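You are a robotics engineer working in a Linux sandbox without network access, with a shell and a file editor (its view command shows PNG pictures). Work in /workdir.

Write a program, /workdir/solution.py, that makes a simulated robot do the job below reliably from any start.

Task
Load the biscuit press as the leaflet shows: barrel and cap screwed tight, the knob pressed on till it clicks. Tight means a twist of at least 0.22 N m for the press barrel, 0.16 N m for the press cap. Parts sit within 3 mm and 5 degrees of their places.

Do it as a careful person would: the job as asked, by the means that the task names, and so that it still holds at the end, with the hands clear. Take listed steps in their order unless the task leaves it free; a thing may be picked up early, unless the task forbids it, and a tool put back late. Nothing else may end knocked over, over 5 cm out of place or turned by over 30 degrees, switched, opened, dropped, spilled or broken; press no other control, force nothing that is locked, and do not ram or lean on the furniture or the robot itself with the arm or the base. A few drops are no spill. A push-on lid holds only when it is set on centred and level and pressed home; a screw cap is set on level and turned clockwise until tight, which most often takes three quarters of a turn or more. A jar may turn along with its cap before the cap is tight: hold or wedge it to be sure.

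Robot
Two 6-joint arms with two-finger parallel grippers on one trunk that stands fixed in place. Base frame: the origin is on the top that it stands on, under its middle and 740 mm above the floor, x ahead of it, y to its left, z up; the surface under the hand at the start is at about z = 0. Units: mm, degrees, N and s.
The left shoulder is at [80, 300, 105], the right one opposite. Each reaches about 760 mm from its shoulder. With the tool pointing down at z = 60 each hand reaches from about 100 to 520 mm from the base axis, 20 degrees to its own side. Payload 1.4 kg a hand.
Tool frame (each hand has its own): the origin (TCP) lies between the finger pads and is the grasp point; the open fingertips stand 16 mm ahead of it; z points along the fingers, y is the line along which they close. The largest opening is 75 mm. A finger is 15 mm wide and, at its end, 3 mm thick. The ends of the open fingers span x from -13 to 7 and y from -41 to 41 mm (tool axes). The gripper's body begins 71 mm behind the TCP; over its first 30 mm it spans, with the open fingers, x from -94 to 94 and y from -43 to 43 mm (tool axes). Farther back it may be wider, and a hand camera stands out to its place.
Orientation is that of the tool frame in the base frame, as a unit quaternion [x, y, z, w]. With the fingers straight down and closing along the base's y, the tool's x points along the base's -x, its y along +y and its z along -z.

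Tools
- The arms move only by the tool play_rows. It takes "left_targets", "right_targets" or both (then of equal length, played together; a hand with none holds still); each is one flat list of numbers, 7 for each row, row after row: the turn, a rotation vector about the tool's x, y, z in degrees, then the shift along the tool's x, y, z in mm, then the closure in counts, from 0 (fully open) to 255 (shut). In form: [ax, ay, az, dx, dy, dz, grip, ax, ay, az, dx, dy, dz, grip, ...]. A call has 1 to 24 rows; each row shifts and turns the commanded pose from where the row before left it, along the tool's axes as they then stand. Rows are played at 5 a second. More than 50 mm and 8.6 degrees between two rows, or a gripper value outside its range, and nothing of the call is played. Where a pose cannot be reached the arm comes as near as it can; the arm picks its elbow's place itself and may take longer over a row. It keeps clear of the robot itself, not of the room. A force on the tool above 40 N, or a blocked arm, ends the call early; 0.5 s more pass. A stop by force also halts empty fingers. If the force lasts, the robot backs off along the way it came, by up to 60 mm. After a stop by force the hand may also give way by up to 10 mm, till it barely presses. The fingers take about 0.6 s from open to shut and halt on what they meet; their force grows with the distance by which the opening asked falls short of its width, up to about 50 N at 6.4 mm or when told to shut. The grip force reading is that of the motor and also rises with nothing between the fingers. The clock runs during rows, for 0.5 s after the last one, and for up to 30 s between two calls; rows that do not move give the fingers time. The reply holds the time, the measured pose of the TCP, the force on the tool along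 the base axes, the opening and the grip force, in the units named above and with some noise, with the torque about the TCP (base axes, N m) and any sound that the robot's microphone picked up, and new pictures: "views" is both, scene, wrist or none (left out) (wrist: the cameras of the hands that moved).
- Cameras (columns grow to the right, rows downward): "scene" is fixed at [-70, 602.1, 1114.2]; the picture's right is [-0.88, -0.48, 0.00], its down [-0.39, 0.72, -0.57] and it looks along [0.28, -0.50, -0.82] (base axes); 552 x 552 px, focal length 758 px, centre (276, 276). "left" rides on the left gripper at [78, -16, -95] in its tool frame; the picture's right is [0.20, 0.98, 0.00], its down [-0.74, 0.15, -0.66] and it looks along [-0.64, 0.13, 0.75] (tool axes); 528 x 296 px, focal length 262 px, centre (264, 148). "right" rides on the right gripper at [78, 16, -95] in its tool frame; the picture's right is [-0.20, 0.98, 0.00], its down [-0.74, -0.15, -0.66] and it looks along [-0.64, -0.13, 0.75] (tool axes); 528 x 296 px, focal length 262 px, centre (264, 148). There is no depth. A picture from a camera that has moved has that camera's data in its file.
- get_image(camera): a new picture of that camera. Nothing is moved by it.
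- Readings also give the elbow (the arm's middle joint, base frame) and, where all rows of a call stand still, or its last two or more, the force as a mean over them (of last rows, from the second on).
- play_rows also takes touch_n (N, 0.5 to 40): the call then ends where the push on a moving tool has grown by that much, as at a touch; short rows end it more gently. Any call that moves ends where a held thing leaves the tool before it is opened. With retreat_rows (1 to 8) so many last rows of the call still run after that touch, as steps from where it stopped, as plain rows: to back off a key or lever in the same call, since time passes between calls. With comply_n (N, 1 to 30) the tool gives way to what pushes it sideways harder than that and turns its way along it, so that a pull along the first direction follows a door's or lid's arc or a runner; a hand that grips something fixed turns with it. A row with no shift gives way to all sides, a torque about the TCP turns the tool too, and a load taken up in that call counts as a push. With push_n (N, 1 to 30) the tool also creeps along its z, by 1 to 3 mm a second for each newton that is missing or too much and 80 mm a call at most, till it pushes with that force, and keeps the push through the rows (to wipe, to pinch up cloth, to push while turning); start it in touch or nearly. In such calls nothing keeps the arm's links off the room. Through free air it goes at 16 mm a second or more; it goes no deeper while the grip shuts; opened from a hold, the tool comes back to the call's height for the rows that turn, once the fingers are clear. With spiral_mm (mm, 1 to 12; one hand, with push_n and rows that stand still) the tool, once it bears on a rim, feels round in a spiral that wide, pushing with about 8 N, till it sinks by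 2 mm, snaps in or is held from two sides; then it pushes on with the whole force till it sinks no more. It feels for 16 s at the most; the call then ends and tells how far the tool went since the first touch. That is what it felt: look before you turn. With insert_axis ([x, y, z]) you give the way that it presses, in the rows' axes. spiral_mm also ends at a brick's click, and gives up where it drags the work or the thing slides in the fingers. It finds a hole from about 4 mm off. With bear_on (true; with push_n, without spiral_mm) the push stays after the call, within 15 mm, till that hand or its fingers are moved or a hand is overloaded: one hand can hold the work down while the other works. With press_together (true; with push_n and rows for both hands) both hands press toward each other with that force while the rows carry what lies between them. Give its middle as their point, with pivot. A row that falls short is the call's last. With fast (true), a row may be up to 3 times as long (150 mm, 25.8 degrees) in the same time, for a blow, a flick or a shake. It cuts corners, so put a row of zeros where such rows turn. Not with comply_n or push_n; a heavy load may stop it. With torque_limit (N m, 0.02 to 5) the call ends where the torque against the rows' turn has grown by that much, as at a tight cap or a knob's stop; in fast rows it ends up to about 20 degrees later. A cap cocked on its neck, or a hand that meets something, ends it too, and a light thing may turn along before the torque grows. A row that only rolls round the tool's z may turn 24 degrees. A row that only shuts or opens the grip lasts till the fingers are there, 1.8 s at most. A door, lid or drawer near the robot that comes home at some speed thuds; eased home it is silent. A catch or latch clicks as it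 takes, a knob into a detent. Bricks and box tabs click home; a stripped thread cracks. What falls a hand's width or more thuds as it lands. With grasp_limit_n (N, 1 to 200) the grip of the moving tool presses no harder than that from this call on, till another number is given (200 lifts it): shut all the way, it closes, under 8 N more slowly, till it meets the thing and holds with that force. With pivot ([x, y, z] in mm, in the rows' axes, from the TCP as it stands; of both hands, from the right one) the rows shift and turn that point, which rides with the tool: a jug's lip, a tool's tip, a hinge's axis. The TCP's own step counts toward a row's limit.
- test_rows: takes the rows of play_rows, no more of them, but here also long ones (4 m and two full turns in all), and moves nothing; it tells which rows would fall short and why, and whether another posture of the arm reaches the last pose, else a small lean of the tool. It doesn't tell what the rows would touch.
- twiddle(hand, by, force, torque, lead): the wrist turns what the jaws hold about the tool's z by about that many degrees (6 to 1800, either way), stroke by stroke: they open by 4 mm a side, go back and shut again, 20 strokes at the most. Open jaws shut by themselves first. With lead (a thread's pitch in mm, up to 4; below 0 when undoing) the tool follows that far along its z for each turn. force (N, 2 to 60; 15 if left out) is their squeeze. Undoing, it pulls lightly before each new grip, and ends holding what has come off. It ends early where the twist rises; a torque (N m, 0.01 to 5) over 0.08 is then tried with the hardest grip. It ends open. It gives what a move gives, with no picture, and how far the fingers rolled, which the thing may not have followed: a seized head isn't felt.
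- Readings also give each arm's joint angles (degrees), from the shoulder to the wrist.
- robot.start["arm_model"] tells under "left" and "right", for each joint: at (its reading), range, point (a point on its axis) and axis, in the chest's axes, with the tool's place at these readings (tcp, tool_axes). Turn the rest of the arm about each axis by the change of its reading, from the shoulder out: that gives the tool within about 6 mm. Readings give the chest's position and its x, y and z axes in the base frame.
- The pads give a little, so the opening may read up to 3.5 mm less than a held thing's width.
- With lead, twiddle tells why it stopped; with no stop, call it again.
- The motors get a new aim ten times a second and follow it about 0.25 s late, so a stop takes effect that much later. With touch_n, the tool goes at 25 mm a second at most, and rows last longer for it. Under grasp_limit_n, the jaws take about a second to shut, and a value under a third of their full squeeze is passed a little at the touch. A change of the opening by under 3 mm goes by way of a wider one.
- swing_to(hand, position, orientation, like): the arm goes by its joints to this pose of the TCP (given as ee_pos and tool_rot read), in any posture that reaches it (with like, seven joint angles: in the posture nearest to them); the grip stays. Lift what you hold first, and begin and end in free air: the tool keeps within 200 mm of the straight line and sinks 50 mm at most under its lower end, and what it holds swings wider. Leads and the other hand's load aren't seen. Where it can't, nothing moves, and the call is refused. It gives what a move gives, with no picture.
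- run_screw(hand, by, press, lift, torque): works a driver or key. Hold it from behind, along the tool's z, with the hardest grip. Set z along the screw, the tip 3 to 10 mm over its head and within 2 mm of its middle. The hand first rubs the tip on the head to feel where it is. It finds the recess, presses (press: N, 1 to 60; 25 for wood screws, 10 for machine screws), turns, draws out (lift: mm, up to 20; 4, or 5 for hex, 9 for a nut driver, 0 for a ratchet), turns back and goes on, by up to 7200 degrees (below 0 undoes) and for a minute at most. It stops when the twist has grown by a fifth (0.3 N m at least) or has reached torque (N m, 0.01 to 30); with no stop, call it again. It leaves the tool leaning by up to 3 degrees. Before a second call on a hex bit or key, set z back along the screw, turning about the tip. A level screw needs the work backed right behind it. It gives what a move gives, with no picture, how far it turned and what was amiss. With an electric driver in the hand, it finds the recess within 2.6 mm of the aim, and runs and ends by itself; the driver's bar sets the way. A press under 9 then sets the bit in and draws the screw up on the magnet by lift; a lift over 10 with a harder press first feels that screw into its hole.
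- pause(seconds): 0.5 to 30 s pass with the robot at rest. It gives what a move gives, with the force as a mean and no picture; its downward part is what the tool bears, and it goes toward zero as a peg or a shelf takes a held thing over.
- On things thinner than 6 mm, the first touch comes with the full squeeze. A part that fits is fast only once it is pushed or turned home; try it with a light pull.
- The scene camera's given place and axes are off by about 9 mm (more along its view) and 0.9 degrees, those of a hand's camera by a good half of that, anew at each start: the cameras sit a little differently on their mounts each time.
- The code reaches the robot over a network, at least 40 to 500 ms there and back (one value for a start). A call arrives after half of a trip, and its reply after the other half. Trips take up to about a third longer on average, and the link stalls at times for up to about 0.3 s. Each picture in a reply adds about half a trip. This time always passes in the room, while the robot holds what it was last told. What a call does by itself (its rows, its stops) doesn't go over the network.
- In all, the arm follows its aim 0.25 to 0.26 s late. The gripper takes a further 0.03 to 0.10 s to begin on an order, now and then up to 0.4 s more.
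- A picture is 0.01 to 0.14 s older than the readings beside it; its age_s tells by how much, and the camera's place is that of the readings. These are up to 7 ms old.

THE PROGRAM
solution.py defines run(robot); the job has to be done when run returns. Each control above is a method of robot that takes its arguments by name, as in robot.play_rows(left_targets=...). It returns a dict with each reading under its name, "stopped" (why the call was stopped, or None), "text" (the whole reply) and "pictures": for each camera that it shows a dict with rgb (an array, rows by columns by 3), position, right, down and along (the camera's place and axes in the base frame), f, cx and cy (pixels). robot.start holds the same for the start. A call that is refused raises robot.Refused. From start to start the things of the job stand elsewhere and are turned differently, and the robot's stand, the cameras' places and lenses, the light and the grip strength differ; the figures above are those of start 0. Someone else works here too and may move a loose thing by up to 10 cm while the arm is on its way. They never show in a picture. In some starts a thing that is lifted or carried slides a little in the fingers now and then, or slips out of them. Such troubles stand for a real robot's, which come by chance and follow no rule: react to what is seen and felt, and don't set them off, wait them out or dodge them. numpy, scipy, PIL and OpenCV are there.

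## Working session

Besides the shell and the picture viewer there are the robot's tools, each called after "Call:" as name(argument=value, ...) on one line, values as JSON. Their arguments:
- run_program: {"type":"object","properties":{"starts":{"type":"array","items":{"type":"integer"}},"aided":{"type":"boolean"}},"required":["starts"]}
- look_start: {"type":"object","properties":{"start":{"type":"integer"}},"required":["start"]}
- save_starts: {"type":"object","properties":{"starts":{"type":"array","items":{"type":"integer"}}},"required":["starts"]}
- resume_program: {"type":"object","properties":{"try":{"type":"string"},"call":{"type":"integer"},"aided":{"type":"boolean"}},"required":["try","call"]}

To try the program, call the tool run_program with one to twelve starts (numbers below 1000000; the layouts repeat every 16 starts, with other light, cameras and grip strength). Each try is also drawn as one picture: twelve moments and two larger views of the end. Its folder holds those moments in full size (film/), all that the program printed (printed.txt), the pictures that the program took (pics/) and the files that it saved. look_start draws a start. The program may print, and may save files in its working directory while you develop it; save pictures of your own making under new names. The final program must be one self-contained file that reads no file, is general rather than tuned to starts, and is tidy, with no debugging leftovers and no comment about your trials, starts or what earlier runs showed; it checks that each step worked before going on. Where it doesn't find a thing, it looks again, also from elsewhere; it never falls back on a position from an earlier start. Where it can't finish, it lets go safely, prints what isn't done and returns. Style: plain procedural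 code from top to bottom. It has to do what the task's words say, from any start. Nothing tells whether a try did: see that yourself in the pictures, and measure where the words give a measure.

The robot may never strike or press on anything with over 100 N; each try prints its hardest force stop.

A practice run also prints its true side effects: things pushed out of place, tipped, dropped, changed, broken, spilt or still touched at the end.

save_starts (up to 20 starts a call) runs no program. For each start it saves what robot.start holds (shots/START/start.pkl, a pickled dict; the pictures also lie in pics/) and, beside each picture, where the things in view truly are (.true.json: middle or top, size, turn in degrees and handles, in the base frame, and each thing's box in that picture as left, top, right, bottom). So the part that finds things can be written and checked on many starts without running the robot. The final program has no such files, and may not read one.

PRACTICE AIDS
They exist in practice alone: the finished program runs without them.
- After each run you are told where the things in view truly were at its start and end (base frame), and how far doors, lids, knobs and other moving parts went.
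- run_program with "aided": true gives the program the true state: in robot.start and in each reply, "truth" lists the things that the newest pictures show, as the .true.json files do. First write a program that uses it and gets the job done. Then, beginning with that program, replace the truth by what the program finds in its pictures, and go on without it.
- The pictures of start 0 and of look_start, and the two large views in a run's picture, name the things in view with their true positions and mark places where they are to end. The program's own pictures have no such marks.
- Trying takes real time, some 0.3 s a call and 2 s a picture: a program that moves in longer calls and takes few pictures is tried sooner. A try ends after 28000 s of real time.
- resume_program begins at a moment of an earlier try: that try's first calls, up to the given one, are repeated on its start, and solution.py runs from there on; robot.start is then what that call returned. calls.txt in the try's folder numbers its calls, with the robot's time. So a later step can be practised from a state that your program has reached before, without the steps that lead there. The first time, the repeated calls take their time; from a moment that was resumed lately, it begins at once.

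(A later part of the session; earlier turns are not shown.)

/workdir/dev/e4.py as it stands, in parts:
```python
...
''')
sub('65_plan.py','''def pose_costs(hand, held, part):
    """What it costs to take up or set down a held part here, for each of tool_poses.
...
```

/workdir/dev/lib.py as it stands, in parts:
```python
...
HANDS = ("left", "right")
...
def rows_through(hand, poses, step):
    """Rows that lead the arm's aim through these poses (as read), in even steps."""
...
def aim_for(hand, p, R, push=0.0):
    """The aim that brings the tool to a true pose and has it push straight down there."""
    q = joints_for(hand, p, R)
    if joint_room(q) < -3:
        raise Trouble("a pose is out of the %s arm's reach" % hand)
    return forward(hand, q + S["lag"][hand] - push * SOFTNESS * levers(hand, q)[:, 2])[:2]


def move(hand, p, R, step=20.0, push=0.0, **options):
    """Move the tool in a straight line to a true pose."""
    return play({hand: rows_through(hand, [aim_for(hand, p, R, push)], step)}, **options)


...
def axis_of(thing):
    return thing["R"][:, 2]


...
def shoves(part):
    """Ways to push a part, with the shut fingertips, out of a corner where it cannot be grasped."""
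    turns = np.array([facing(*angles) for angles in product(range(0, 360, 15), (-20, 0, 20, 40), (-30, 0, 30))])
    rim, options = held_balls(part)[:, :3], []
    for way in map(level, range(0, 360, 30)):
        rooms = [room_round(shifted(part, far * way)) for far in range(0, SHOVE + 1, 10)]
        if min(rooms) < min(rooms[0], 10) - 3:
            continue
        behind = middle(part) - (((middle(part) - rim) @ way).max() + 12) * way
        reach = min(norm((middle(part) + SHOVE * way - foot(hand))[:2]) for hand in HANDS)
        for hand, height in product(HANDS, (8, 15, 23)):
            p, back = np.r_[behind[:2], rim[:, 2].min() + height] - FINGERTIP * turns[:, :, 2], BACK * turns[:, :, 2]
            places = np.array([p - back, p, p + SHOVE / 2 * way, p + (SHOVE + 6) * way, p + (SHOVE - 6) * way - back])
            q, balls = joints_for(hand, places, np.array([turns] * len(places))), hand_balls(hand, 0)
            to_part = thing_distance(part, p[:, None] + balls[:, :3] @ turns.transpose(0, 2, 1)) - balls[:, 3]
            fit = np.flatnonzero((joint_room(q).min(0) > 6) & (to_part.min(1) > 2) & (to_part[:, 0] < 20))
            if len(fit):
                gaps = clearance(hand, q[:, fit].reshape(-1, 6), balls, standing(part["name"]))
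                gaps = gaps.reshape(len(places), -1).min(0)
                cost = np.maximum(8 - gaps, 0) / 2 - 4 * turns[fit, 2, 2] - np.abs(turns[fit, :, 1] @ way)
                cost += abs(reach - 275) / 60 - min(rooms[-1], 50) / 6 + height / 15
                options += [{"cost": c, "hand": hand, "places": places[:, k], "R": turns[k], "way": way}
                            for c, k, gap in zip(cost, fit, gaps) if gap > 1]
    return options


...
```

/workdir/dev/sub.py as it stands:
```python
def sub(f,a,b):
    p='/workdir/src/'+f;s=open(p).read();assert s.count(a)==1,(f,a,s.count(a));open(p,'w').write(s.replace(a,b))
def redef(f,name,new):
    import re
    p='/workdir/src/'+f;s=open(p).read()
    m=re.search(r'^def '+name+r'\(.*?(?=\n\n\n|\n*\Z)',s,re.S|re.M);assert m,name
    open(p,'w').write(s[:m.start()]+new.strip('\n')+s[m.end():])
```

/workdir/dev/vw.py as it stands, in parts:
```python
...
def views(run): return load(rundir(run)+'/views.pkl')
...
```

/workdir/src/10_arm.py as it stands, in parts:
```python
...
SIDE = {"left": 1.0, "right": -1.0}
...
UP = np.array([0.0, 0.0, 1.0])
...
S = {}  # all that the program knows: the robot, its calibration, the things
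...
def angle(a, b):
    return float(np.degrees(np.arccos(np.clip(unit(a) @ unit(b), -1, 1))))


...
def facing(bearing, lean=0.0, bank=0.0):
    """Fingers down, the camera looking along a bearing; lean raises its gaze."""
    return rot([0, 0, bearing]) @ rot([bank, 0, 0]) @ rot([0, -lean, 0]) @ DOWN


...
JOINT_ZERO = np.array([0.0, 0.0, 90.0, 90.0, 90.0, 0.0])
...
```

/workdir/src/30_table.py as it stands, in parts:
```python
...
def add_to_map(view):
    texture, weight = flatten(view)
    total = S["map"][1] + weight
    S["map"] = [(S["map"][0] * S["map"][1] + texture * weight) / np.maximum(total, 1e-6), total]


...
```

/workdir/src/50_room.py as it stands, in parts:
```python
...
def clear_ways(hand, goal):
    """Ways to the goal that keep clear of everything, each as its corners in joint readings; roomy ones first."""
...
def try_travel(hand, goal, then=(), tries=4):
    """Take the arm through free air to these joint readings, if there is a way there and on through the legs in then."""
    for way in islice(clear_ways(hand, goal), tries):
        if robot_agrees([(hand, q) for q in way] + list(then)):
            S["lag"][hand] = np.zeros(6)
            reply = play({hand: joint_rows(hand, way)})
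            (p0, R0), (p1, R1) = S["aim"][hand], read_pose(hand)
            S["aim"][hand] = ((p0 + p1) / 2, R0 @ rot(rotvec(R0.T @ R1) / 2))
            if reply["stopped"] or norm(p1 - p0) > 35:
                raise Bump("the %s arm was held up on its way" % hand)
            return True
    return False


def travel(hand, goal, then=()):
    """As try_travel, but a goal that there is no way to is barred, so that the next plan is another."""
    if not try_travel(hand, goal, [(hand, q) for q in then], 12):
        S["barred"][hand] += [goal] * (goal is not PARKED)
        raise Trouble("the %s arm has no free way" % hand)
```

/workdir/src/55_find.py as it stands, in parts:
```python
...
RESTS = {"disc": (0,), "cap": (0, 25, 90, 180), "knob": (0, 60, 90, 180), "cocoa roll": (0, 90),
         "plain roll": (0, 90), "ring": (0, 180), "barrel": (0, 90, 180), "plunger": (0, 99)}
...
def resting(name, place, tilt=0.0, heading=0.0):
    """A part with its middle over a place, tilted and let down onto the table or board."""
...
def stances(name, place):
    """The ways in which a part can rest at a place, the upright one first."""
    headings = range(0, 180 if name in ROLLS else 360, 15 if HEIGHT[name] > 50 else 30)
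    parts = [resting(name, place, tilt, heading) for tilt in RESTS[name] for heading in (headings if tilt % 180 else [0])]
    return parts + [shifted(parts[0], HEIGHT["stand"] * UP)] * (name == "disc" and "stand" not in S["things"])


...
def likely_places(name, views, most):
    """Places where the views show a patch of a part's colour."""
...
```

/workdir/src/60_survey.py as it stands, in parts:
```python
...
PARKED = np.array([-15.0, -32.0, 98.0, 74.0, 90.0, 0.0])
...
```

```bash
cd /workdir/dev; python3 - <<'E'
from sub import *
sub('65_plan.py','''        for hand, height in product(HANDS, (8, 15, 23)):
''','''        for hand, height in product(HANDS, (h for h in (8, 15, 23) if h < np.ptp(rim[:, 2]))):
''')
E
python3 build.py lib; python3 -m pyflakes lib.py 2>&1 | head; awk 'length>120{print FILENAME":"FNR": "length}' ../src/*.py | wc -l; cat ../src/25_edges.py ../src/60_survey.py; sed -n 1,102p ../src/55_find.py; sed -n 135,240p ../src/55_find.py
```

```text
python3.13: No module named pyflakes
11


# ---------------------------------------------------------------- pictures

FINGER_PIECES = np.array([[(7, 0, 16), (-7, 0, 16), (7, 2.5, 16), (-7, 2.5, 16),
                           (7, 0, -11), (-31, 0, -11), (7, 6.5, -11), (-31, 6.5, -11)],
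                          [(7, 0, -11), (-31, 0, -11), (7, 6.5, -11), (-31, 6.5, -11),
                           (7, 0, -55), (-92, 0, -55), (7, 24, -53), (-92, 24, -55)],
                          [(7, 0, -53), (-92, 0, -53), (7, 24, -53), (-92, 24, -53),
                           (7, 0, -70), (-92, 0, -70), (7, 24, -70), (-92, 24, -70)]], float)
FINGER_RAIL = np.array([(x, y, z) for x in (7, -94) for y in (-60, 60) for z in (-61, -85)], float)


def project(view, points):
    local = (points - view["c"]) @ view["R"]
    depth = np.maximum(local[..., 2:], 1.0)
    return local[..., :2] / depth * view["K"][0, 0] + view["K"][:2, 2]


def rays(view, pixels):
    """Directions through pixels, in the camera's axes."""
    flat = (np.asarray(pixels, float) - view["K"][:2, 2]) / view["K"][0, 0]
    return np.concatenate([flat, np.ones_like(flat[..., :1])], -1)


def paint_hull(mask, view, points):
    pixels = np.clip(project(view, points), -3000, 3000)
    cv2.fillConvexPoly(mask, cv2.convexHull(np.round(pixels).astype(np.int32)), 1)


def finger_pieces(p, R, width):
    pieces = [(piece + [0, width / 2, 0]) * [1, s, 1] for piece in FINGER_PIECES for s in (1, -1)]
    return [p + piece @ R.T for piece in pieces + [FINGER_RAIL]]


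def finger_mask(view):
    """Pixels that a hand's own fingers hide from its camera, or the near finger of the other hand."""
    if "fingers" not in view:
        mask = np.zeros(view["rgb"].shape[:2], np.uint8)
        for piece in finger_pieces(view["p"], view["tool"], view["opening"]):
            paint_hull(mask, view, piece)
        p, R, width = view["other"]
        near = np.sign((view["c"] - p) @ R[:, 1])
        for piece in finger_pieces(p, R, width):
            if near * (piece.mean(0) - p) @ R[:, 1] > -1 and ((piece - view["c"]) @ view["R"][:, 2]).min() > 30:
                paint_hull(mask, view, piece)
        view["fingers"] = cv2.dilate(mask, np.ones((7, 7), np.uint8)) > 0
    return view["fingers"]


def in_sight(view, pixels, margin=3):
    hidden = finger_mask(view)
    h, w = hidden.shape
    column, row = np.round(np.clip(pixels, 0, [w - 1, h - 1])).astype(int).reshape(-1, 2).T
    inside = (column >= margin) & (column < w - margin) & (row >= margin) & (row < h - margin)
    return (inside & ~hidden[row, column]).reshape(pixels.shape[:-1])


def sample(image, pixels):
    grid = np.asarray(pixels, np.float32)
    rows = grid.reshape(len(grid), -1, 2)
    values = cv2.remap(image, rows, None, cv2.INTER_LINEAR, borderMode=cv2.BORDER_REPLICATE)
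    return values.reshape(grid.shape[:-1] + image.shape[2:])


def shades(view):
    """Lightness and two colour differences, on which edges are measured."""
    if "shades" not in view:
        rgb = 60 * np.log(cv2.GaussianBlur(view["rgb"].astype(np.float32), (0, 0), 0.7) + 40)
        view["shades"] = rgb @ np.array([[1 / 3, 1.5, 0.6], [1 / 3, -1.5, 0.6], [1 / 3, 0, -1.2]], np.float32)
    return view["shades"]


def edge_normals(view, points, directions):
    """Where edge points show, the picture's normals there, and the pixels
    that each moves along its normal for a millimetre along x, y and z."""
    pixels = project(view, points)
    along = project(view, points + 0.1 * directions) - pixels
    normals = along[:, ::-1] * [-1, 1] / np.maximum(np.linalg.norm(along, axis=1, keepdims=True), 1e-9)
    slopes = [((project(view, points + 0.1 * e) - pixels) * normals).sum(1) / 0.1 for e in np.eye(3)]
    return pixels, normals, np.array(slopes).T


def find_edges(view, pixels, normals, width):
    """For each point, how far along its normal the likeliest edge lies, and how clear it is."""
    t = np.arange(-np.ceil(4 * width) - 3, np.ceil(4 * width) + 4) / 2
    line = pixels[:, None] + t[:, None] * normals[:, None]
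    along = normals[:, None, ::-1] * [1, -1]
    values = sum(sample(shades(view), line + k * along) for k in (-1.5, 0, 1.5)) / 3
    slope = np.linalg.norm(values[:, 2:] - values[:, :-2], axis=2)
    before, here, after, t = slope[:, :-2], slope[:, 1:-1], slope[:, 2:], t[2:-2]
    clear = here ** 2 / (here ** 2 + 16.0) * ((here >= before) & (here > after))
    best = np.argmax(clear * np.exp(-0.5 * (t / width) ** 2), axis=1)
    pick = np.arange(len(best)), best
    shift = 0.25 * (before[pick] - after[pick]) / np.minimum(before[pick] - 2 * here[pick] + after[pick], -1e-6)
    return t[best] + np.clip(shift, -0.25, 0.25), clear[pick]


def edge_field(view):
    """Each pixel's edge strength and doubled edge direction, for quick searches."""
    if "field" not in view:
        soft = cv2.GaussianBlur(shades(view), (0, 0), 0.9)
        gx, gy = (cv2.Sobel(soft, cv2.CV_32F, k, 1 - k) / 8 for k in (1, 0))
        field = np.dstack([(gx * gx - gy * gy).sum(2), (2 * gx * gy).sum(2)])
        field /= (gx * gx + gy * gy).sum(2)[:, :, None] + 9
        view["field"] = cv2.GaussianBlur(field, (0, 0), 1.0)
    return view["field"]


def edge_agreement(view, pixels, normals):
    """From 1, where an edge runs square to the normal, to -1, where one runs along it."""
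    field = sample(edge_field(view), pixels)
    nx, ny = normals[..., 0], normals[..., 1]
    return field[..., 0] * (nx * nx - ny * ny) + field[..., 1] * 2 * nx * ny


# -------------------------------------------------------------- the survey

# Joint angles, alike for both arms, from which the hand cameras look down on the whole table.
SURVEY = np.array([(25, -18, 103, 76, 92, 58), (27, -24, 119, 57, 54, 102), (-9, -31, 119, 72, 55, 105),
                   (-13, 2, 90, 82, 61, 111), (-33, -21, 110, 79, 72, 59), (-2, -27, 114, 81, 117, -111),
                   (40, -12, 104, 77, 128, -106), (75, -25, 113, 80, 124, -101)], float)
PARKED = np.array([-15.0, -32.0, 98.0, 74.0, 90.0, 0.0])


def rise_from_start():
    """Both hands go straight up, clear of whatever stands between the fingers, and shut."""
    rows = {}
    for hand in HANDS:
        x, y, z = tool(hand)[0]
        poses = [([x, y, max(z, 140)], facing(0, 3)), ([x - 5, y, 180], facing(0, 13)), ([x - 20, y, 225], facing(0, 28))]
        rows[hand] = rows_through(hand, [aim_for(hand, np.array(p), R) for p, R in poses], 25.0)
    play(rows)
    S["grip"] = dict.fromkeys(HANDS, counts(0))
    play({hand: still(hand) for hand in HANDS})


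def survey_views():
    """Pictures of the whole table, from the hands that are free."""
    hands, views = [hand for hand in HANDS if not S["held"][hand]], []
    for hand in HANDS if "map" in S else ():
        park(hand)
    S["grip"].update(dict.fromkeys(hands, counts(0)))
    for k in range(len(SURVEY)):
        goals = {hand: SURVEY[k if hand == "left" else -1 - k] for hand in hands}
        if "map" in S:
            for hand in hands:
                try_travel(hand, goals[hand])
        else:
            play({hand: joint_rows(hand, [goals[hand]]) for hand in hands})
        views += [look(hand) for hand in hands]
    if "map" not in S:
        play({hand: joint_rows(hand, [PARKED]) for hand in hands})
    return views


# ------------------------------------------------------ finding the things

# Colours against the table's grey, as ranges of hue (degrees), strength and lightness.
COLOURS = {
    "red": ((-35, 10), (0.16, 9), (-9, 9)),
    "brown": ((11, 52), (0.18, 9), (-9, 0.5)),
    "wood": ((50, 95), (0.15, 9), (-9, 9)),
    "cream": ((58, 125), (0.14, 0.62), (-0.3, 9)),
    "gold": ((66, 105), (0.62, 9), (-9, 9)),
    "pale": ((-180, 180), (0, 0.15), (0.3, 9)),
}
COLOUR_OF = {"disc": "gold", "cap": "red", "knob": "red", "cocoa roll": "brown", "plain roll": "cream",
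             "ring": "pale", "barrel": "pale", "plunger": "pale"}
# The tilts, in degrees from upright, at which each part can come to rest.
RESTS = {"disc": (0,), "cap": (0, 25, 90, 180), "knob": (0, 60, 90, 180), "cocoa roll": (0, 90),
         "plain roll": (0, 90), "ring": (0, 180), "barrel": (0, 90, 180), "plunger": (0, 99)}
ROLLS = ("plain roll", "cocoa roll")
TILES = (PLAN % 48 == 24).all(2)


def tints(view):
    """Each pixel's hue, colour strength and lightness, against the table's grey."""
    if "tints" not in view:
        logs = np.log(cv2.GaussianBlur(view["rgb"].astype(np.float32), (0, 0), 1.2) + 10)
        table = speckle_mask(view)[1] > 0
        if table.sum() > 3000:
            S["grey"][view["hand"]] = np.median(logs[table], 0)
        logs -= S["grey"].get(view["hand"], np.log(80.0))
        warm, yellow = logs[:, :, 0] - logs[:, :, 1], logs[:, :, 1] - logs[:, :, 2]
        light = cv2.erode(logs.mean(2), np.ones((3, 3), np.uint8))
        view["tints"] = np.degrees(np.arctan2(yellow, warm)), np.hypot(warm, yellow), light
    return view["tints"]


def colour_mask(view, colour):
    within = [(low <= value) & (value <= high) for value, (low, high) in zip(tints(view), COLOURS[colour])]
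    return np.all(within, 0).astype(np.float32)


def colour_plan(views, colour, heights):
    """For each cell of the plan, the share of the views that see a colour there at the given height."""
    points = np.dstack([PLAN, heights + 0 * PLAN[:, :, 0]])
    total, weight = 0.0, 0.15
    for view in views:
        pixels = project(view, points)
        near = np.clip((620 - np.linalg.norm(points - view["c"], axis=2)) / 250, 0, 1) * in_sight(view, pixels)
        total, weight = total + near * sample(colour_mask(view, colour), pixels), weight + near
    return (total / weight).astype(np.float32)


def ground(places):
    """The height of the table, a board or the disc's stand under these places."""
    places = np.asarray(places)[..., :2]
    heights = np.zeros(places.shape[:-1])
    for base in (S["things"][name] for name in BASES if name in S["things"]):
        points = np.concatenate([places, np.full_like(places[..., :1], middle(base)[2])], -1)
        heights = np.where(thing_distance(base, points) < 0, base["at"][2] + HEIGHT[base["name"]], heights)
    return heights


def best_rectangle(plan, size, yaws, far_side=True):
    """The place and yaw at which a rectangle of this size stands out most from its border."""
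    x, y = np.mgrid[-60:61, -60:61] * CELL
    best = (-1.0, None, None)
    for yaw in yaws:
        c, s, _ = level(yaw)
        along, beside = x * c + y * s, y * c - x * s
        out = np.maximum(np.abs(along) - size[0] / 2, np.abs(beside) - size[1] / 2)
        border = (out > 0) & (out < 20) & (far_side | (along < 0))
        score = cv2.filter2D(plan, -1, (out <= 0) / (out <= 0).sum() - border / border.sum(),
                             borderType=cv2.BORDER_CONSTANT)
        _, top, _, (j, i) = cv2.minMaxLoc(score)
        if top > best[0]:
            best = (top, PLAN[i, j], yaw)
    return best[1:]


def find_boards(views):
    plan = colour_plan(views, "wood", HEIGHT[BOARDS[0]])
    for name in BOARDS:
        place, yaw = best_rectangle(plan, SLABS[name], range(-90, 90, 5))
        boards = [search_thing(new_thing(name, [*place, 0], rot([0, 0, yaw + turn])), views, [], level_shifts(12, 3))
                  for turn in (-3, 0, 3)]
        board = fit_thing(max(boards, key=lambda t: t["fit"]), views, [], [10, 10, 0.01, 0.01, 0.01, 4])
        if board["fit"] > 0.25:
            S["things"][name] = board
            plan[thing_distance(board, np.dstack([PLAN, 0 * plan])) < 12] = 0


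def find_leaflet(views):
    length, width, thickness = SLABS["leaflet"]
    place, yaw = best_rectangle(colour_plan(views, "pale", 0.0), (40, width), range(-20, 21, 2), far_side=False)
    R = rot([0, 0, yaw]) @ rot([0, -60, 0])
    leaflet = new_thing("leaflet", np.r_[place, 0] - 20 * level(yaw) + R @ [length / 2, 0, -thickness], R)
    leaflet = search_thing(leaflet, views, [], level_shifts(24, 3))
    leaflet = fit_thing(leaflet, views, [], [10, 10, 0.01, 0.01, 0.01, 3])
    if leaflet["fit"] > 0.25:
        S["things"]["leaflet"] = leaflet



def likely_places(name, views, most):
    """Places where the views show a patch of a part's colour."""
    heights = ground(PLAN) + min(HEIGHT[name] / 2, 22)
    plan = colour_plan(views, COLOUR_OF[name], heights) * open_cells(name)
    if COLOUR_OF[name] == "cream":
        plan *= cv2.dilate(ground(PLAN), np.ones((3, 3), np.uint8)) == 0
    wide = cv2.morphologyEx((cv2.blur(plan, (5, 5)) > 0.5).astype(np.uint8), cv2.MORPH_OPEN, np.ones((41, 9), np.uint8))
    plan = cv2.GaussianBlur(plan * (1 - cv2.dilate(wide, np.ones((7, 7), np.uint8))), (0, 0), RADIUS[name] / 2 / CELL)
    peaks = np.argwhere((plan == cv2.dilate(plan, np.ones((9, 9), np.uint8))) & (plan > 0.12))
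    return [np.r_[PLAN[i, j], heights[i, j]] for i, j in sorted(peaks, key=lambda ij: -plan[tuple(ij)])[:most]]


def colour_overlap(part, views, margin=0.0):
    """How well a part's shape and the patch of its colour, within a margin round it, cover each other; 0 to 1."""
    rims = [part["at"] + circle(r, z, 24) @ part["R"].T for r, z in SECTIONS[part["name"]]]
    both, either = 0.0, 1.0
    for view in views:
        shape = np.zeros(view["rgb"].shape[:2], np.uint8)
        for a, b in zip(rims, rims[1:]):
            paint_hull(shape, view, np.r_[a, b])
        reach = int(margin * view["K"][0, 0] / norm(view["c"] - middle(part)))
        near = (cv2.dilate(shape, np.ones((2 * reach + 1,) * 2, np.uint8)) > 0) & ~finger_mask(view)
        coloured = colour_mask(view, COLOUR_OF[part["name"]])[near] > 0
        both, either = both + (coloured & (shape[near] > 0)).sum(), either + (coloured | (shape[near] > 0)).sum()
    return both / either


def redness_at(barrel, height, views):
    """How much redder the views are round the barrel at a height than just over and under it."""
    contrasts = [0.0]
    for view in views:
        hue, strength, _ = tints(view)
        rims = [barrel["at"] + circle(RADIUS["barrel"], height + step, 36) @ barrel["R"].T for step in (0, -6, 6)]
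        pixels = project(view, np.array(rims))
        on, under, over = sample(strength * np.cos(np.radians(hue)), pixels)
        contrasts += list((on - np.maximum(under, over))[in_sight(view, pixels).all(0)])
    return np.mean(np.maximum(contrasts, 0))


def fit_resting(part, views):
    """A part fitted closely to the views' edges, in the ways in which it can move as it rests."""
    tilt = angle(axis_of(part), UP)
    heading, leaning = rot([0, 0, bearing_of(axis_of(part))]), 10 < tilt < 45
    spread = [8, 8, 4 if leaning else 0.3, 0.2, 6 if leaning else 0.2, 15 if 10 < tilt < 170 else 0.1]
    return fit_thing(part, views, standing(part["name"]), spread, heading)


def fit_anyhow(part, views, reach, rise):
    """A part fitted at any tilt near its own, within a reach of its place and up to a rise over it."""
    others, axis, (a, b) = standing(part["name"]), axis_of(part), across(axis_of(part))
    axes = [axis] + [axis + x * a + y * b for x, y, _ in np.r_[circle(0.25, 0, 8), circle(0.5, 0, 12)]]
    shifts = np.concatenate([level_shifts(reach, 3) + z * UP for z in np.arange(0, rise, 2.5)])
    part = best_first([search_thing(with_axis(part, axis), views, others, shifts) for axis in axes])[0]
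    return fit_thing(part, views, others, [3, 3, 3, 5, 5, 5], widths=(3, 2, 2, 1.5, 1.2))


def judged(part, views):
    """A fitted part, with its fit judged by its colour too."""
    name, share = part["name"], 1.0
    if COLOUR_OF[name] == "red":
        share = 0.2 + colour_overlap(part, views, 6.0)
    elif name == "barrel":
        line = np.mean(RED_LINE)
        share = 1.0 if redness_at(part, line, views) >= redness_at(part, HEIGHT[name] - line, views) else 0.6
    elif name != "ring":
        share = min(1.0, 0.3 + colour_overlap(part, views))
    return dict(part, fit=part["fit"] * share)


def search_ground(part, views, reach):
    """A resting part shifted to where it fits best within a reach, up onto a board or down from it."""
    shifts = level_shifts(reach, 3)
    if not 10 < angle(axis_of(part), UP) < 45:
        shifts[:, 2] = ground(middle(part) + shifts) - ground(middle(part))
    return search_thing(part, views_of(middle(part), views, 4), standing(part["name"]), shifts)


def best_fits(guesses, views, reach, most=6):
    """The best of these guesses, each searched within a reach and then fitted closely."""
    parts = best_first([search_ground(part, views, reach) for part in guesses])[:most]
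    parts = [(part, views_of(middle(part), views)) for part in parts]
    return best_first([judged(fit_resting(part, near), near) for part, near in parts])


def best_first(parts):
    return sorted(parts, key=lambda part: -part["fit"])


def find_part(name, views):
    """Search the whole table for a part: where its colour shows, and all over where its colour would not stand out."""
    colour, tiles = COLOUR_OF[name], PLAN[open_cells(name) & TILES]
    guesses = [part for place in likely_places(name, views, 5 if colour == "pale" else 3) for part in stances(name, place)]
    if name == "plunger":
        guesses = [shifted(part, (middle(part) - on_axis(part, 6)) * [1, 1, 0]) for part in guesses]
    if colour == "pale":
        guesses += [resting(name, place) for place in tiles]
    if colour == "cream":
        guesses += [part for place in tiles[ground(tiles) > 0] for part in stances(name, place)]
    return best_fits(guesses, views, 36 if colour in ("pale", "cream") else 15, 8)
```

```bash
cd /workdir/dev; cat ../src/30_table.py
```

```text
# ------------------------------------------- locating the cameras on the table

MAP_ORIGIN = np.array([-40.0, -640.0])
MAP_SHAPE = (720, 1280)  # a cell a millimetre; rows along x, columns along y
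PATCH = 14


def picture_pose(picture):
    axes = np.array([picture["right"], picture["down"], picture["along"]], float).T
    return np.array(picture["position"], float), Rotation.from_matrix(axes).as_matrix()


def mount(hand, error):
    """The camera's true place and axes in the tool's frame."""
    c, R = S["mount"][hand]
    return c + error[6:9], rot(error[9:12]) @ R


def new_view(hand, picture):
    c, R = picture_pose(picture)
    mount_c, mount_R = S["mount"][hand]
    tool_R = R @ mount_R.T
    view = {"hand": hand, "rgb": np.asarray(picture["rgb"])[:, :, :3], "q": read_joints(hand),
            "read": (c - tool_R @ mount_c, tool_R), "opening": opening(hand), "play": np.zeros(6),
            "other": (*tool(OTHER[hand]), opening(OTHER[hand])),
            "K": np.array([[picture["f"], 0, picture["cx"] - 0.5],
                           [0, picture["f"], picture["cy"] - 0.5], [0, 0, 1]])}
    place_view(view)
    return view


def camera_pose(view, error, play):
    p, R = true_pose(view["hand"], *view["read"], view["q"], error, play)
    mount_c, mount_R = mount(view["hand"], error)
    return p + R @ mount_c, R @ mount_R, p, R


def place_view(view):
    view["c"], view["R"], view["p"], view["tool"] = camera_pose(view, S["error"][view["hand"]], view["play"])
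    view.pop("fingers", None)


def pose_slopes(view):
    """How the camera shifts and turns with each of the arm's errors and plays."""
    x = np.r_[S["error"][view["hand"]], view["play"]]
    slopes = []
    for nudge in np.eye(len(x)) * 0.01:
        c, R, _, _ = camera_pose(view, (x + nudge)[:-6], (x + nudge)[-6:])
        D = R @ view["R"].T
        slopes.append(np.r_[c - view["c"], D[2, 1], D[0, 2], D[1, 0]] / 0.01)
    return np.array(slopes).T


def table_warp(view, corner, cell=1.0, z=0.0):
    """The homography from map cells (column, row) at height z to pixels."""
    c = view["c"]
    return view["K"] @ view["R"].T @ np.array([[0, cell, corner[0] - c[0]], [cell, 0, corner[1] - c[1]],
                                               [0, 0, z - c[2]]])


def calibrate_mount(hand, views):
    """What the outline of the shut fingers tells of the camera's place on its mount."""
    corners = np.array([(-18, -40), (-6.5, -11), (-2, 15.5), (2, 15.5), (6.5, -11), (18, -40)], float)
    points, directions = [], []
    for a, b, n in zip(corners, corners[1:], (12, 14, 8, 14, 12)):
        points += [np.r_[6.5, a + (b - a) * k] for k in np.linspace(0.15, 0.85, n)]
        directions += [np.r_[0, unit(b - a)]] * n
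    points, directions = np.array(points), np.array(directions)
    view = {"rgb": np.mean([v["rgb"] for v in views], 0), "K": views[0]["K"]}
    error, prior = S["error"][hand], np.diag(ERROR_SPREAD ** -2.0)
    view["c"], view["R"] = mount(hand, error)
    normals = edge_normals(view, points, directions)[1]
    shifts = np.mgrid[-12:12.1:0.5, -12:12.1:0.5].reshape(2, -1).T @ view["R"].T[:2]
    error[6:9] += shifts[np.argmax(edge_agreement(view, project(view, points - shifts[:, None]), normals).mean(1))]
    for width in (3, 2, 1.5):
        view["c"], view["R"] = mount(hand, error)
        pixels, normals, slopes = edge_normals(view, points, directions)
        miss, clear = find_edges(view, pixels, normals, width)
        J = np.zeros((len(points), len(error)))
        J[:, 6:9], J[:, 9:12] = -slopes, -np.radians(np.cross(points - view["c"], slopes))
        weighted = J.T * (0.5 * clear / (1 + (2 * miss / width) ** 2))
        H = prior + weighted @ J
        S["prior"][hand] = np.linalg.solve(H, prior @ ERROR_MEAN + weighted @ (miss + J @ error)), H
        error += np.linalg.solve(H, weighted @ miss)


def speckle_mask(view):
    """Pixels that show the grey, speckled table top."""
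    rgb = view["rgb"].astype(np.float32)
    grey = np.log(rgb.mean(2) + 8)
    soft = cv2.GaussianBlur(rgb, (0, 0), 1.5)
    colour = (soft.max(2) - soft.min(2)) / (soft.max(2) + 15)
    fine = cv2.GaussianBlur(grey, (0, 0), 0.9) - cv2.GaussianBlur(grey, (0, 0), 2.5)
    grain = cv2.medianBlur(np.clip(np.abs(fine) * 2000, 0, 255).astype(np.uint8), 9)
    mask = (colour < 0.28) & (soft.mean(2) < 165) & (grain > 14) & ~finger_mask(view)
    return grey, cv2.morphologyEx(mask.astype(np.uint8), cv2.MORPH_OPEN, np.ones((11, 11), np.uint8))


def flatten(view):
    """The table's speckle as seen from straight above, and how well it was seen."""
    if "speckle" not in view:
        view["speckle"] = speckle_mask(view)
    grey, mask = view["speckle"]
    c, flags = view["c"], cv2.WARP_INVERSE_MAP
    H = table_warp(view, MAP_ORIGIN)
    x = (MAP_ORIGIN[0] + np.arange(MAP_SHAPE[0], dtype=np.float32) - np.float32(c[0]))[:, None]
    y = (MAP_ORIGIN[1] + np.arange(MAP_SHAPE[1], dtype=np.float32) - np.float32(c[1]))[None]
    ahead = x * view["R"][0, 2] + y * view["R"][1, 2] > c[2] * view["R"][2, 2]
    coarse = (x * x + y * y + np.float32(c[2] ** 2)) / np.float32(c[2] * view["K"][0, 0])
    seen = cv2.warpPerspective(mask, H, MAP_SHAPE[::-1], flags=flags | cv2.INTER_NEAREST) * (ahead & (coarse < 3.6))
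    texture, weight = np.zeros(MAP_SHAPE, np.float32), np.zeros(MAP_SHAPE, np.float32)
    left, top, w, h = cv2.boundingRect(seen.astype(np.uint8))
    if min(w, h) > 2 * PATCH:
        box = np.s_[top:top + h, left:left + w]
        m = seen[box].astype(np.float32)
        g = cv2.warpPerspective(grey, H @ [[1, 0, left], [0, 1, top], [0, 0, 1.0]], (w, h),
                                flags=flags | cv2.INTER_LINEAR, borderMode=cv2.BORDER_REPLICATE)
        band = (masked_blur(g, m, 1.0) - masked_blur(g, m, 4.0)) * m
        texture[box] = np.clip(band / (np.sqrt(masked_blur(band * band, m, 8.0)) + 1e-3), -2.5, 2.5)
        weight[box] = m / (0.5 + coarse[box] ** 2)
    return texture, weight


def masked_blur(image, mask, sigma):
    return cv2.GaussianBlur(image * mask, (0, 0), sigma) / (cv2.GaussianBlur(mask, (0, 0), sigma) + 1e-3)


def peak_offset(a, b, c):
    return 0.5 * (a - c) / min(a - 2 * b + c, -1e-6)


def match_speckle(first, second, reach):
    """Places (x, y) of the same patches of speckle in two flattened pictures."""
    both = cv2.blur(((first[1] > 0) & (second[1] > 0)).astype(np.float32), (2 * PATCH + 1,) * 2) > 0.85
    edge, step = PATCH + reach, int(np.clip(np.sqrt(both.sum() / 120), 10, 30))
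    pairs = []
    for i, j in np.argwhere(both[edge:-edge:step, edge:-edge:step]) * step + edge:
        patch = first[0][i - PATCH:i + PATCH + 1, j - PATCH:j + PATCH + 1]
        fit = cv2.matchTemplate(second[0][i - edge:i + edge + 1, j - edge:j + edge + 1], patch, cv2.TM_CCORR_NORMED)
        _, best, _, (u, v) = cv2.minMaxLoc(fit)
        if best > 0.45 and 0 < u < 2 * reach and 0 < v < 2 * reach:
            pairs.append((i, j, i + v - reach + peak_offset(*fit[v - 1:v + 2, u]),
                          j + u - reach + peak_offset(*fit[v, u - 1:u + 2])))
    if len(pairs) < 8:
        return None
    pairs = np.array(pairs, float)
    _, agree = cv2.findHomography(pairs[:, :2], pairs[:, 2:], cv2.RANSAC, 1.5)
    if agree is None or agree.sum() < 8:
        return None
    pairs = pairs[agree.ravel() > 0]
    return pairs[:, :2] + MAP_ORIGIN, pairs[:, 2:] + MAP_ORIGIN


def table_rays(view, places):
    return (np.c_[places, np.zeros(len(places))] - view["c"]) @ view["R"]


def table_hits(view, directions):
    """Where rays meet the table, and how that moves with the camera's pose."""
    d = directions @ view["R"].T
    d = d * (-view["c"][2] / d[:, 2:])
    shift = np.concatenate([np.tile(np.eye(2), (len(d), 1, 1)), -d[:, :2, None] / d[:, 2:, None]], 2)
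    turn = shift @ np.stack([np.cross(e, d) for e in np.eye(3)], 2)
    return view["c"][:2] + d[:, :2], np.concatenate([shift, turn], 2)


def adjust_arms(views, matches):
    """Fit both arms' errors so that all views agree on the table's speckle."""
    n = len(ERROR_MEAN)
    prior = block_diag(*[S["prior"][hand][1] for hand in HANDS], np.diag(np.tile(PLAY_SPREAD, len(views)) ** -2.0))
    mean = np.concatenate([S["prior"][hand][0] for hand in HANDS] + [np.zeros(6 * len(views))])
    columns = [np.r_[HANDS.index(v["hand"]) * n + np.arange(n), 2 * n + 6 * k + np.arange(6)]
               for k, v in enumerate(views)]
    for width in (8.0, 3.0, 1.0, 0.4, 0.3):
        x = np.concatenate([S["error"][hand] for hand in HANDS] + [v["play"] for v in views])
        H, g = prior.copy(), prior @ (x - mean)
        slopes = [pose_slopes(v) for v in views]
        for a, b, rays_a, rays_b in matches:
            (hit_a, Ja), (hit_b, Jb) = table_hits(views[a], rays_a), table_hits(views[b], rays_b)
            miss = hit_a - hit_b
            J = np.concatenate([Ja, -Jb], 2)
            J[:, :, [2, 8]] -= miss[:, :, None] / (views[a]["c"][2] + views[b]["c"][2])
            weight = 1 / (width ** 2 + (miss ** 2).sum(1))
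            chain = np.zeros((12, len(x)))
            chain[:6, columns[a]], chain[6:, columns[b]] = slopes[a], slopes[b]
            H += chain.T @ np.einsum("n,nai,naj->ij", weight, J, J) @ chain
            g += chain.T @ np.einsum("n,nai,na->i", weight, J, miss)
        x = x - np.linalg.solve(H, g)
        for k, hand in enumerate(HANDS):
            S["error"][hand] = x[k * n:(k + 1) * n]
        for view, column in zip(views, columns):
            view["play"] = x[column[-6:]]
            place_view(view)
    doubt = np.linalg.inv(H)
    S["doubt"] = {hand: doubt[k * n:(k + 1) * n, k * n:(k + 1) * n] for k, hand in enumerate(HANDS)}


def calibrate(views):
    """Calibrate the arms on overlapping views, and map the table's speckle."""
    for reach, partners in ((45, 3), (20, 5), (4, 8)):
        for hand in HANDS:
            calibrate_mount(hand, [v for v in views if v["hand"] == hand and v["opening"] < 2])
        for view in views:
            place_view(view)
        flat = [flatten(v) for v in views]
        seen = np.array([(w[::4, ::4] > 0).ravel() for _, w in flat], np.float32)
        shared = seen @ seen.T * 16 * (1 - np.eye(len(views)))
        pairs = {tuple(sorted((a, int(b)))) for a in range(len(views))
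                 for b in np.argsort(-shared[a])[:partners] if shared[a, b] > 5000}
        matches = []
        for a, b in sorted(pairs):
            found = match_speckle(flat[a], flat[b], reach)
            if found:
                matches.append((a, b, table_rays(views[a], found[0]), table_rays(views[b], found[1])))
        adjust_arms(views, matches)
    S["map"] = [np.zeros(MAP_SHAPE, np.float32), np.zeros(MAP_SHAPE, np.float32)]
    for view in views:
        add_to_map(view)
    return sum(views[a]["hand"] != views[b]["hand"] for a, b, _, _ in matches)


def add_to_map(view):
    texture, weight = flatten(view)
    total = S["map"][1] + weight
    S["map"] = [(S["map"][0] * S["map"][1] + texture * weight) / np.maximum(total, 1e-6), total]


def locate_view(view):
    """Correct a view's pose, and with it the arm's calibration, on the mapped speckle."""
    hand, n = view["hand"], len(ERROR_MEAN)
    flat = flatten(view)
    found = match_speckle(flat, S["map"], 6) or match_speckle(flat, S["map"], 20)
    view["located"] = 0 if found is None else len(found[0])
    if found is None:
        view["play"] = S["play"][hand].copy()
        place_view(view)
        return
    directions = table_rays(view, found[0])
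    before = np.r_[S["error"][hand], np.zeros(6)]
    prior = np.diag(np.r_[np.zeros(n), (1.5 * PLAY_SPREAD) ** -2])
    prior[:n, :n] = np.linalg.inv(S["doubt"][hand])
    slopes = pose_slopes(view)
    for width in (2.0, 0.6, 0.4):
        x = np.r_[S["error"][hand], view["play"]]
        hit, J = table_hits(view, directions)
        miss, J = hit - found[1], J @ slopes
        weight = 1 / (width ** 2 + (miss ** 2).sum(1))
        H = prior + np.einsum("n,nai,naj->ij", weight, J, J)
        x = x - np.linalg.solve(H, prior @ (x - before) + np.einsum("n,nai,na->i", weight, J, miss))
        S["error"][hand], view["play"] = x[:n], x[n:]
        place_view(view)
    S["doubt"][hand] = np.linalg.inv(H)[:n, :n]
    S["play"][hand] = view["play"].copy()
    if view["located"] > 25:
        add_to_map(view)


def look(hand):
    """A new picture from a hand's camera, with the camera's true pose."""
    view = new_view(hand, S["robot"].get_image(camera=hand)["pictures"][hand])
    if "map" in S:
        locate_view(view)
    view["held"] = [placed(part, *tool(holder)) for holder, part in S["held"].items() if part]
    return view


def begin(robot):
    S.clear()
    S.update(robot=robot, read=dict(robot.start), things={}, press={}, mount={}, aim={}, prior={}, grey={},
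             held=dict.fromkeys(HANDS), grip=dict.fromkeys(HANDS, 0.0),
             play={hand: np.zeros(6) for hand in HANDS}, lag={hand: np.zeros(6) for hand in HANDS},
             error={hand: ERROR_MEAN.copy() for hand in HANDS}, barred={hand: [] for hand in HANDS},
             chance=np.random.default_rng(0), clicked=False, shyness=SHYNESS)
    for hand in HANDS:
        c, R = picture_pose(robot.start["pictures"][hand])
        p, tool_R = S["aim"][hand] = read_pose(hand)
        S["mount"][hand] = (tool_R.T @ (c - p), tool_R.T @ R)
```

```bash
cd /workdir/dev; awk 'length>120{print FILENAME":"FNR": "$0}' ../src/*.py; python3 - <<'E'
import ast,re
src=open('lib.py').read();t=ast.parse(src)
names=[n.name for n in t.body if isinstance(n,(ast.FunctionDef,ast.ClassDef))]+[x.id for n in t.body if isinstance(n,ast.Assign) for x in n.targets if isinstance(x,ast.Name)]+[a.asname or a.name for n in t.body if isinstance(n,(ast.Import,ast.ImportFrom)) for a in n.names]
print('unused',[n for n in names if len(re.findall(r'\b'+n+r'\b',src))<2])
for f in t.body:
    if isinstance(f,ast.FunctionDef):
        st={n.id for n in ast.walk(f) if isinstance(n,ast.Name) and isinstance(n.ctx,ast.Store)}|{a.arg for a in f.args.args}
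        ld={n.id for n in ast.walk(f) if isinstance(n,ast.Name) and isinstance(n.ctx,ast.Load)}
        if st-ld-{'_'}: print(f.name,st-ld-{'_'})
E
```

```text
../src/10_arm.py:132:     return JOINT_ZERO + np.degrees(np.stack([-s * yaw, shoulder, elbow, pitch - shoulder - elbow, s * side, s * roll], -1))
../src/50_room.py:38:     balls += [(x, -SIDE[hand] * x / 5, z, r) for x, z, r in ((20, -115, 14), (40, -112, 12), (60, -108, 12), (86, -103, 21))]
../src/50_room.py:187:     """Take the arm through free air to these joint readings, if there is a way there and on through the legs in then."""
../src/55_find.py:115:     parts = [resting(name, place, tilt, heading) for tilt in RESTS[name] for heading in (headings if tilt % 180 else [0])]
../src/55_find.py:227:     guesses = [part for place in likely_places(name, views, 5 if colour == "pale" else 3) for part in stances(name, place)]
../src/60_survey.py:17:         poses = [([x, y, max(z, 140)], facing(0, 3)), ([x - 5, y, 180], facing(0, 13)), ([x - 20, y, 225], facing(0, 28))]
../src/65_plan.py:116:     cost = np.maximum(125 - room, 0) ** 2 / 900 + np.maximum(np.abs(near - 275) - 15, 0) / (15 if name == "ring" else 40)
../src/65_plan.py:131:     for tilts, most in (([0], 2), ([99 if name == "plunger" else 95 if tilt > 110 else 90] * (tilt > 45), 8), ([180] * (tilt > 110), 2)):
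../src/65_plan.py:135:                 moves.append(dict(move, cost=move["cost"] + 2 + min(onward + [12 + angle(axis_of(move["goal"]), UP) / 10])))
../src/75_handle.py:40:     """Carry the held part over its goal; the tool's orientation there, and the joint readings for going down and off."""
../src/80_screw.py:5: # The twist (N m) at which turning ends, well over what is asked, and the push (N) that keeps the ring from turning along.
unused []
```

```bash
cd /workdir/dev; python3 - <<'E'
from sub import *
sub('10_arm.py','''    return JOINT_ZERO + np.degrees(np.stack([-s * yaw, shoulder, elbow, pitch - shoulder - elbow, s * side, s * roll], -1))''',
'''    turns = [-s * yaw, shoulder, elbow, pitch - shoulder - elbow, s * side, s * roll]
    return JOINT_ZERO + np.degrees(np.stack(turns, -1))''')
sub('50_room.py','''    balls += [(x, -SIDE[hand] * x / 5, z, r) for x, z, r in ((20, -115, 14), (40, -112, 12), (60, -108, 12), (86, -103, 21))]''',
'''    camera = ((20, -115, 14), (40, -112, 12), (60, -108, 12), (86, -103, 21))
    balls += [(x, -SIDE[hand] * x / 5, z, r) for x, z, r in camera]''')
sub('50_room.py','''    """Take the arm through free air to these joint readings, if there is a way there and on through the legs in then."""''',
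'''    """Take the arm through free air to these joint readings, if there is a way there and on by the legs in then."""''')
sub('55_find.py','''    parts = [resting(name, place, tilt, heading) for tilt in RESTS[name] for heading in (headings if tilt % 180 else [0])]''',
'''    parts = [resting(name, place, tilt, heading)
             for tilt in RESTS[name] for heading in (headings if tilt % 180 else [0])]''')
sub('55_find.py','''    guesses = [part for place in likely_places(name, views, 5 if colour == "pale" else 3) for part in stances(name, place)]''',
'''    places = likely_places(name, views, 5 if colour == "pale" else 3)
    guesses = [part for place in places for part in stances(name, place)]''')
sub('60_survey.py','''        poses = [([x, y, max(z, 140)], facing(0, 3)), ([x - 5, y, 180], facing(0, 13)), ([x - 20, y, 225], facing(0, 28))]
        rows[hand] = rows_through(hand, [aim_for(hand, np.array(p), R) for p, R in poses], 25.0)''',
'''        steps = (([x, y, max(z, 140)], 3), ([x - 5, y, 180], 13), ([x - 20, y, 225], 28))
        rows[hand] = rows_through(hand, [aim_for(hand, np.array(p), facing(0, lean)) for p, lean in steps], 25.0)''')
sub('65_plan.py','''    cost = np.maximum(125 - room, 0) ** 2 / 900 + np.maximum(np.abs(near - 275) - 15, 0) / (15 if name == "ring" else 40)''',
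'''    cost = np.maximum(125 - room, 0) ** 2 / 900
    cost += np.maximum(np.abs(near - 275) - 15, 0) / (15 if name == "ring" else 40)''')
sub('65_plan.py','''    for tilts, most in (([0], 2), ([99 if name == "plunger" else 95 if tilt > 110 else 90] * (tilt > 45), 8), ([180] * (tilt > 110), 2)):''',
'''    lying = 99 if name == "plunger" else 95 if tilt > 110 else 90
    for tilts, most in (([0], 2), ([lying] * (tilt > 45), 8), ([180] * (tilt > 110), 2)):''')
sub('65_plan.py','''                moves.append(dict(move, cost=move["cost"] + 2 + min(onward + [12 + angle(axis_of(move["goal"]), UP) / 10])))''',
'''                by_another_stop = 12 + angle(axis_of(move["goal"]), UP) / 10
                moves.append(dict(move, cost=move["cost"] + 2 + min(onward + [by_another_stop])))''')
sub('75_handle.py','''    """Carry the held part over its goal; the tool's orientation there, and the joint readings for going down and off."""''',
'''    """Carry the held part over its goal; the tool's axes there, and the joint readings for going down and off."""''')
sub('80_screw.py','''# The twist (N m) at which turning ends, well over what is asked, and the push (N) that keeps the ring from turning along.''',
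'''# The twist (N m) at which turning ends, well over what is asked, and the push (N) that keeps the ring in place.''')
sub('30_table.py','''        add_to_map(view)
    return sum(views[a]["hand"] != views[b]["hand"] for a, b, _, _ in matches)
''','''        add_to_map(view)
''')
sub('50_room.py','''    for way in islice(clear_ways(hand, goal), tries):''','''    for way in islice(clear_ways(hand, goal), tries if np.isfinite([goal] + [q for _, q in then]).all() else 0):''')
sub('50_room.py','''        S["barred"][hand] += [goal] * (goal is not PARKED)''','''        if goal is not PARKED and np.isfinite(goal).all():
            S["barred"][hand].append(goal)''')
E
python3 build.py trace.py; awk 'length>120{print FILENAME":"FNR": "$0}' ../src/*.py; grep -n "TRIES" trace.py; sed -i 's/^TRIES=4/TRIES=6/' trace.py; python3 build.py trace.py
```

```text
52:TRIES=4
```

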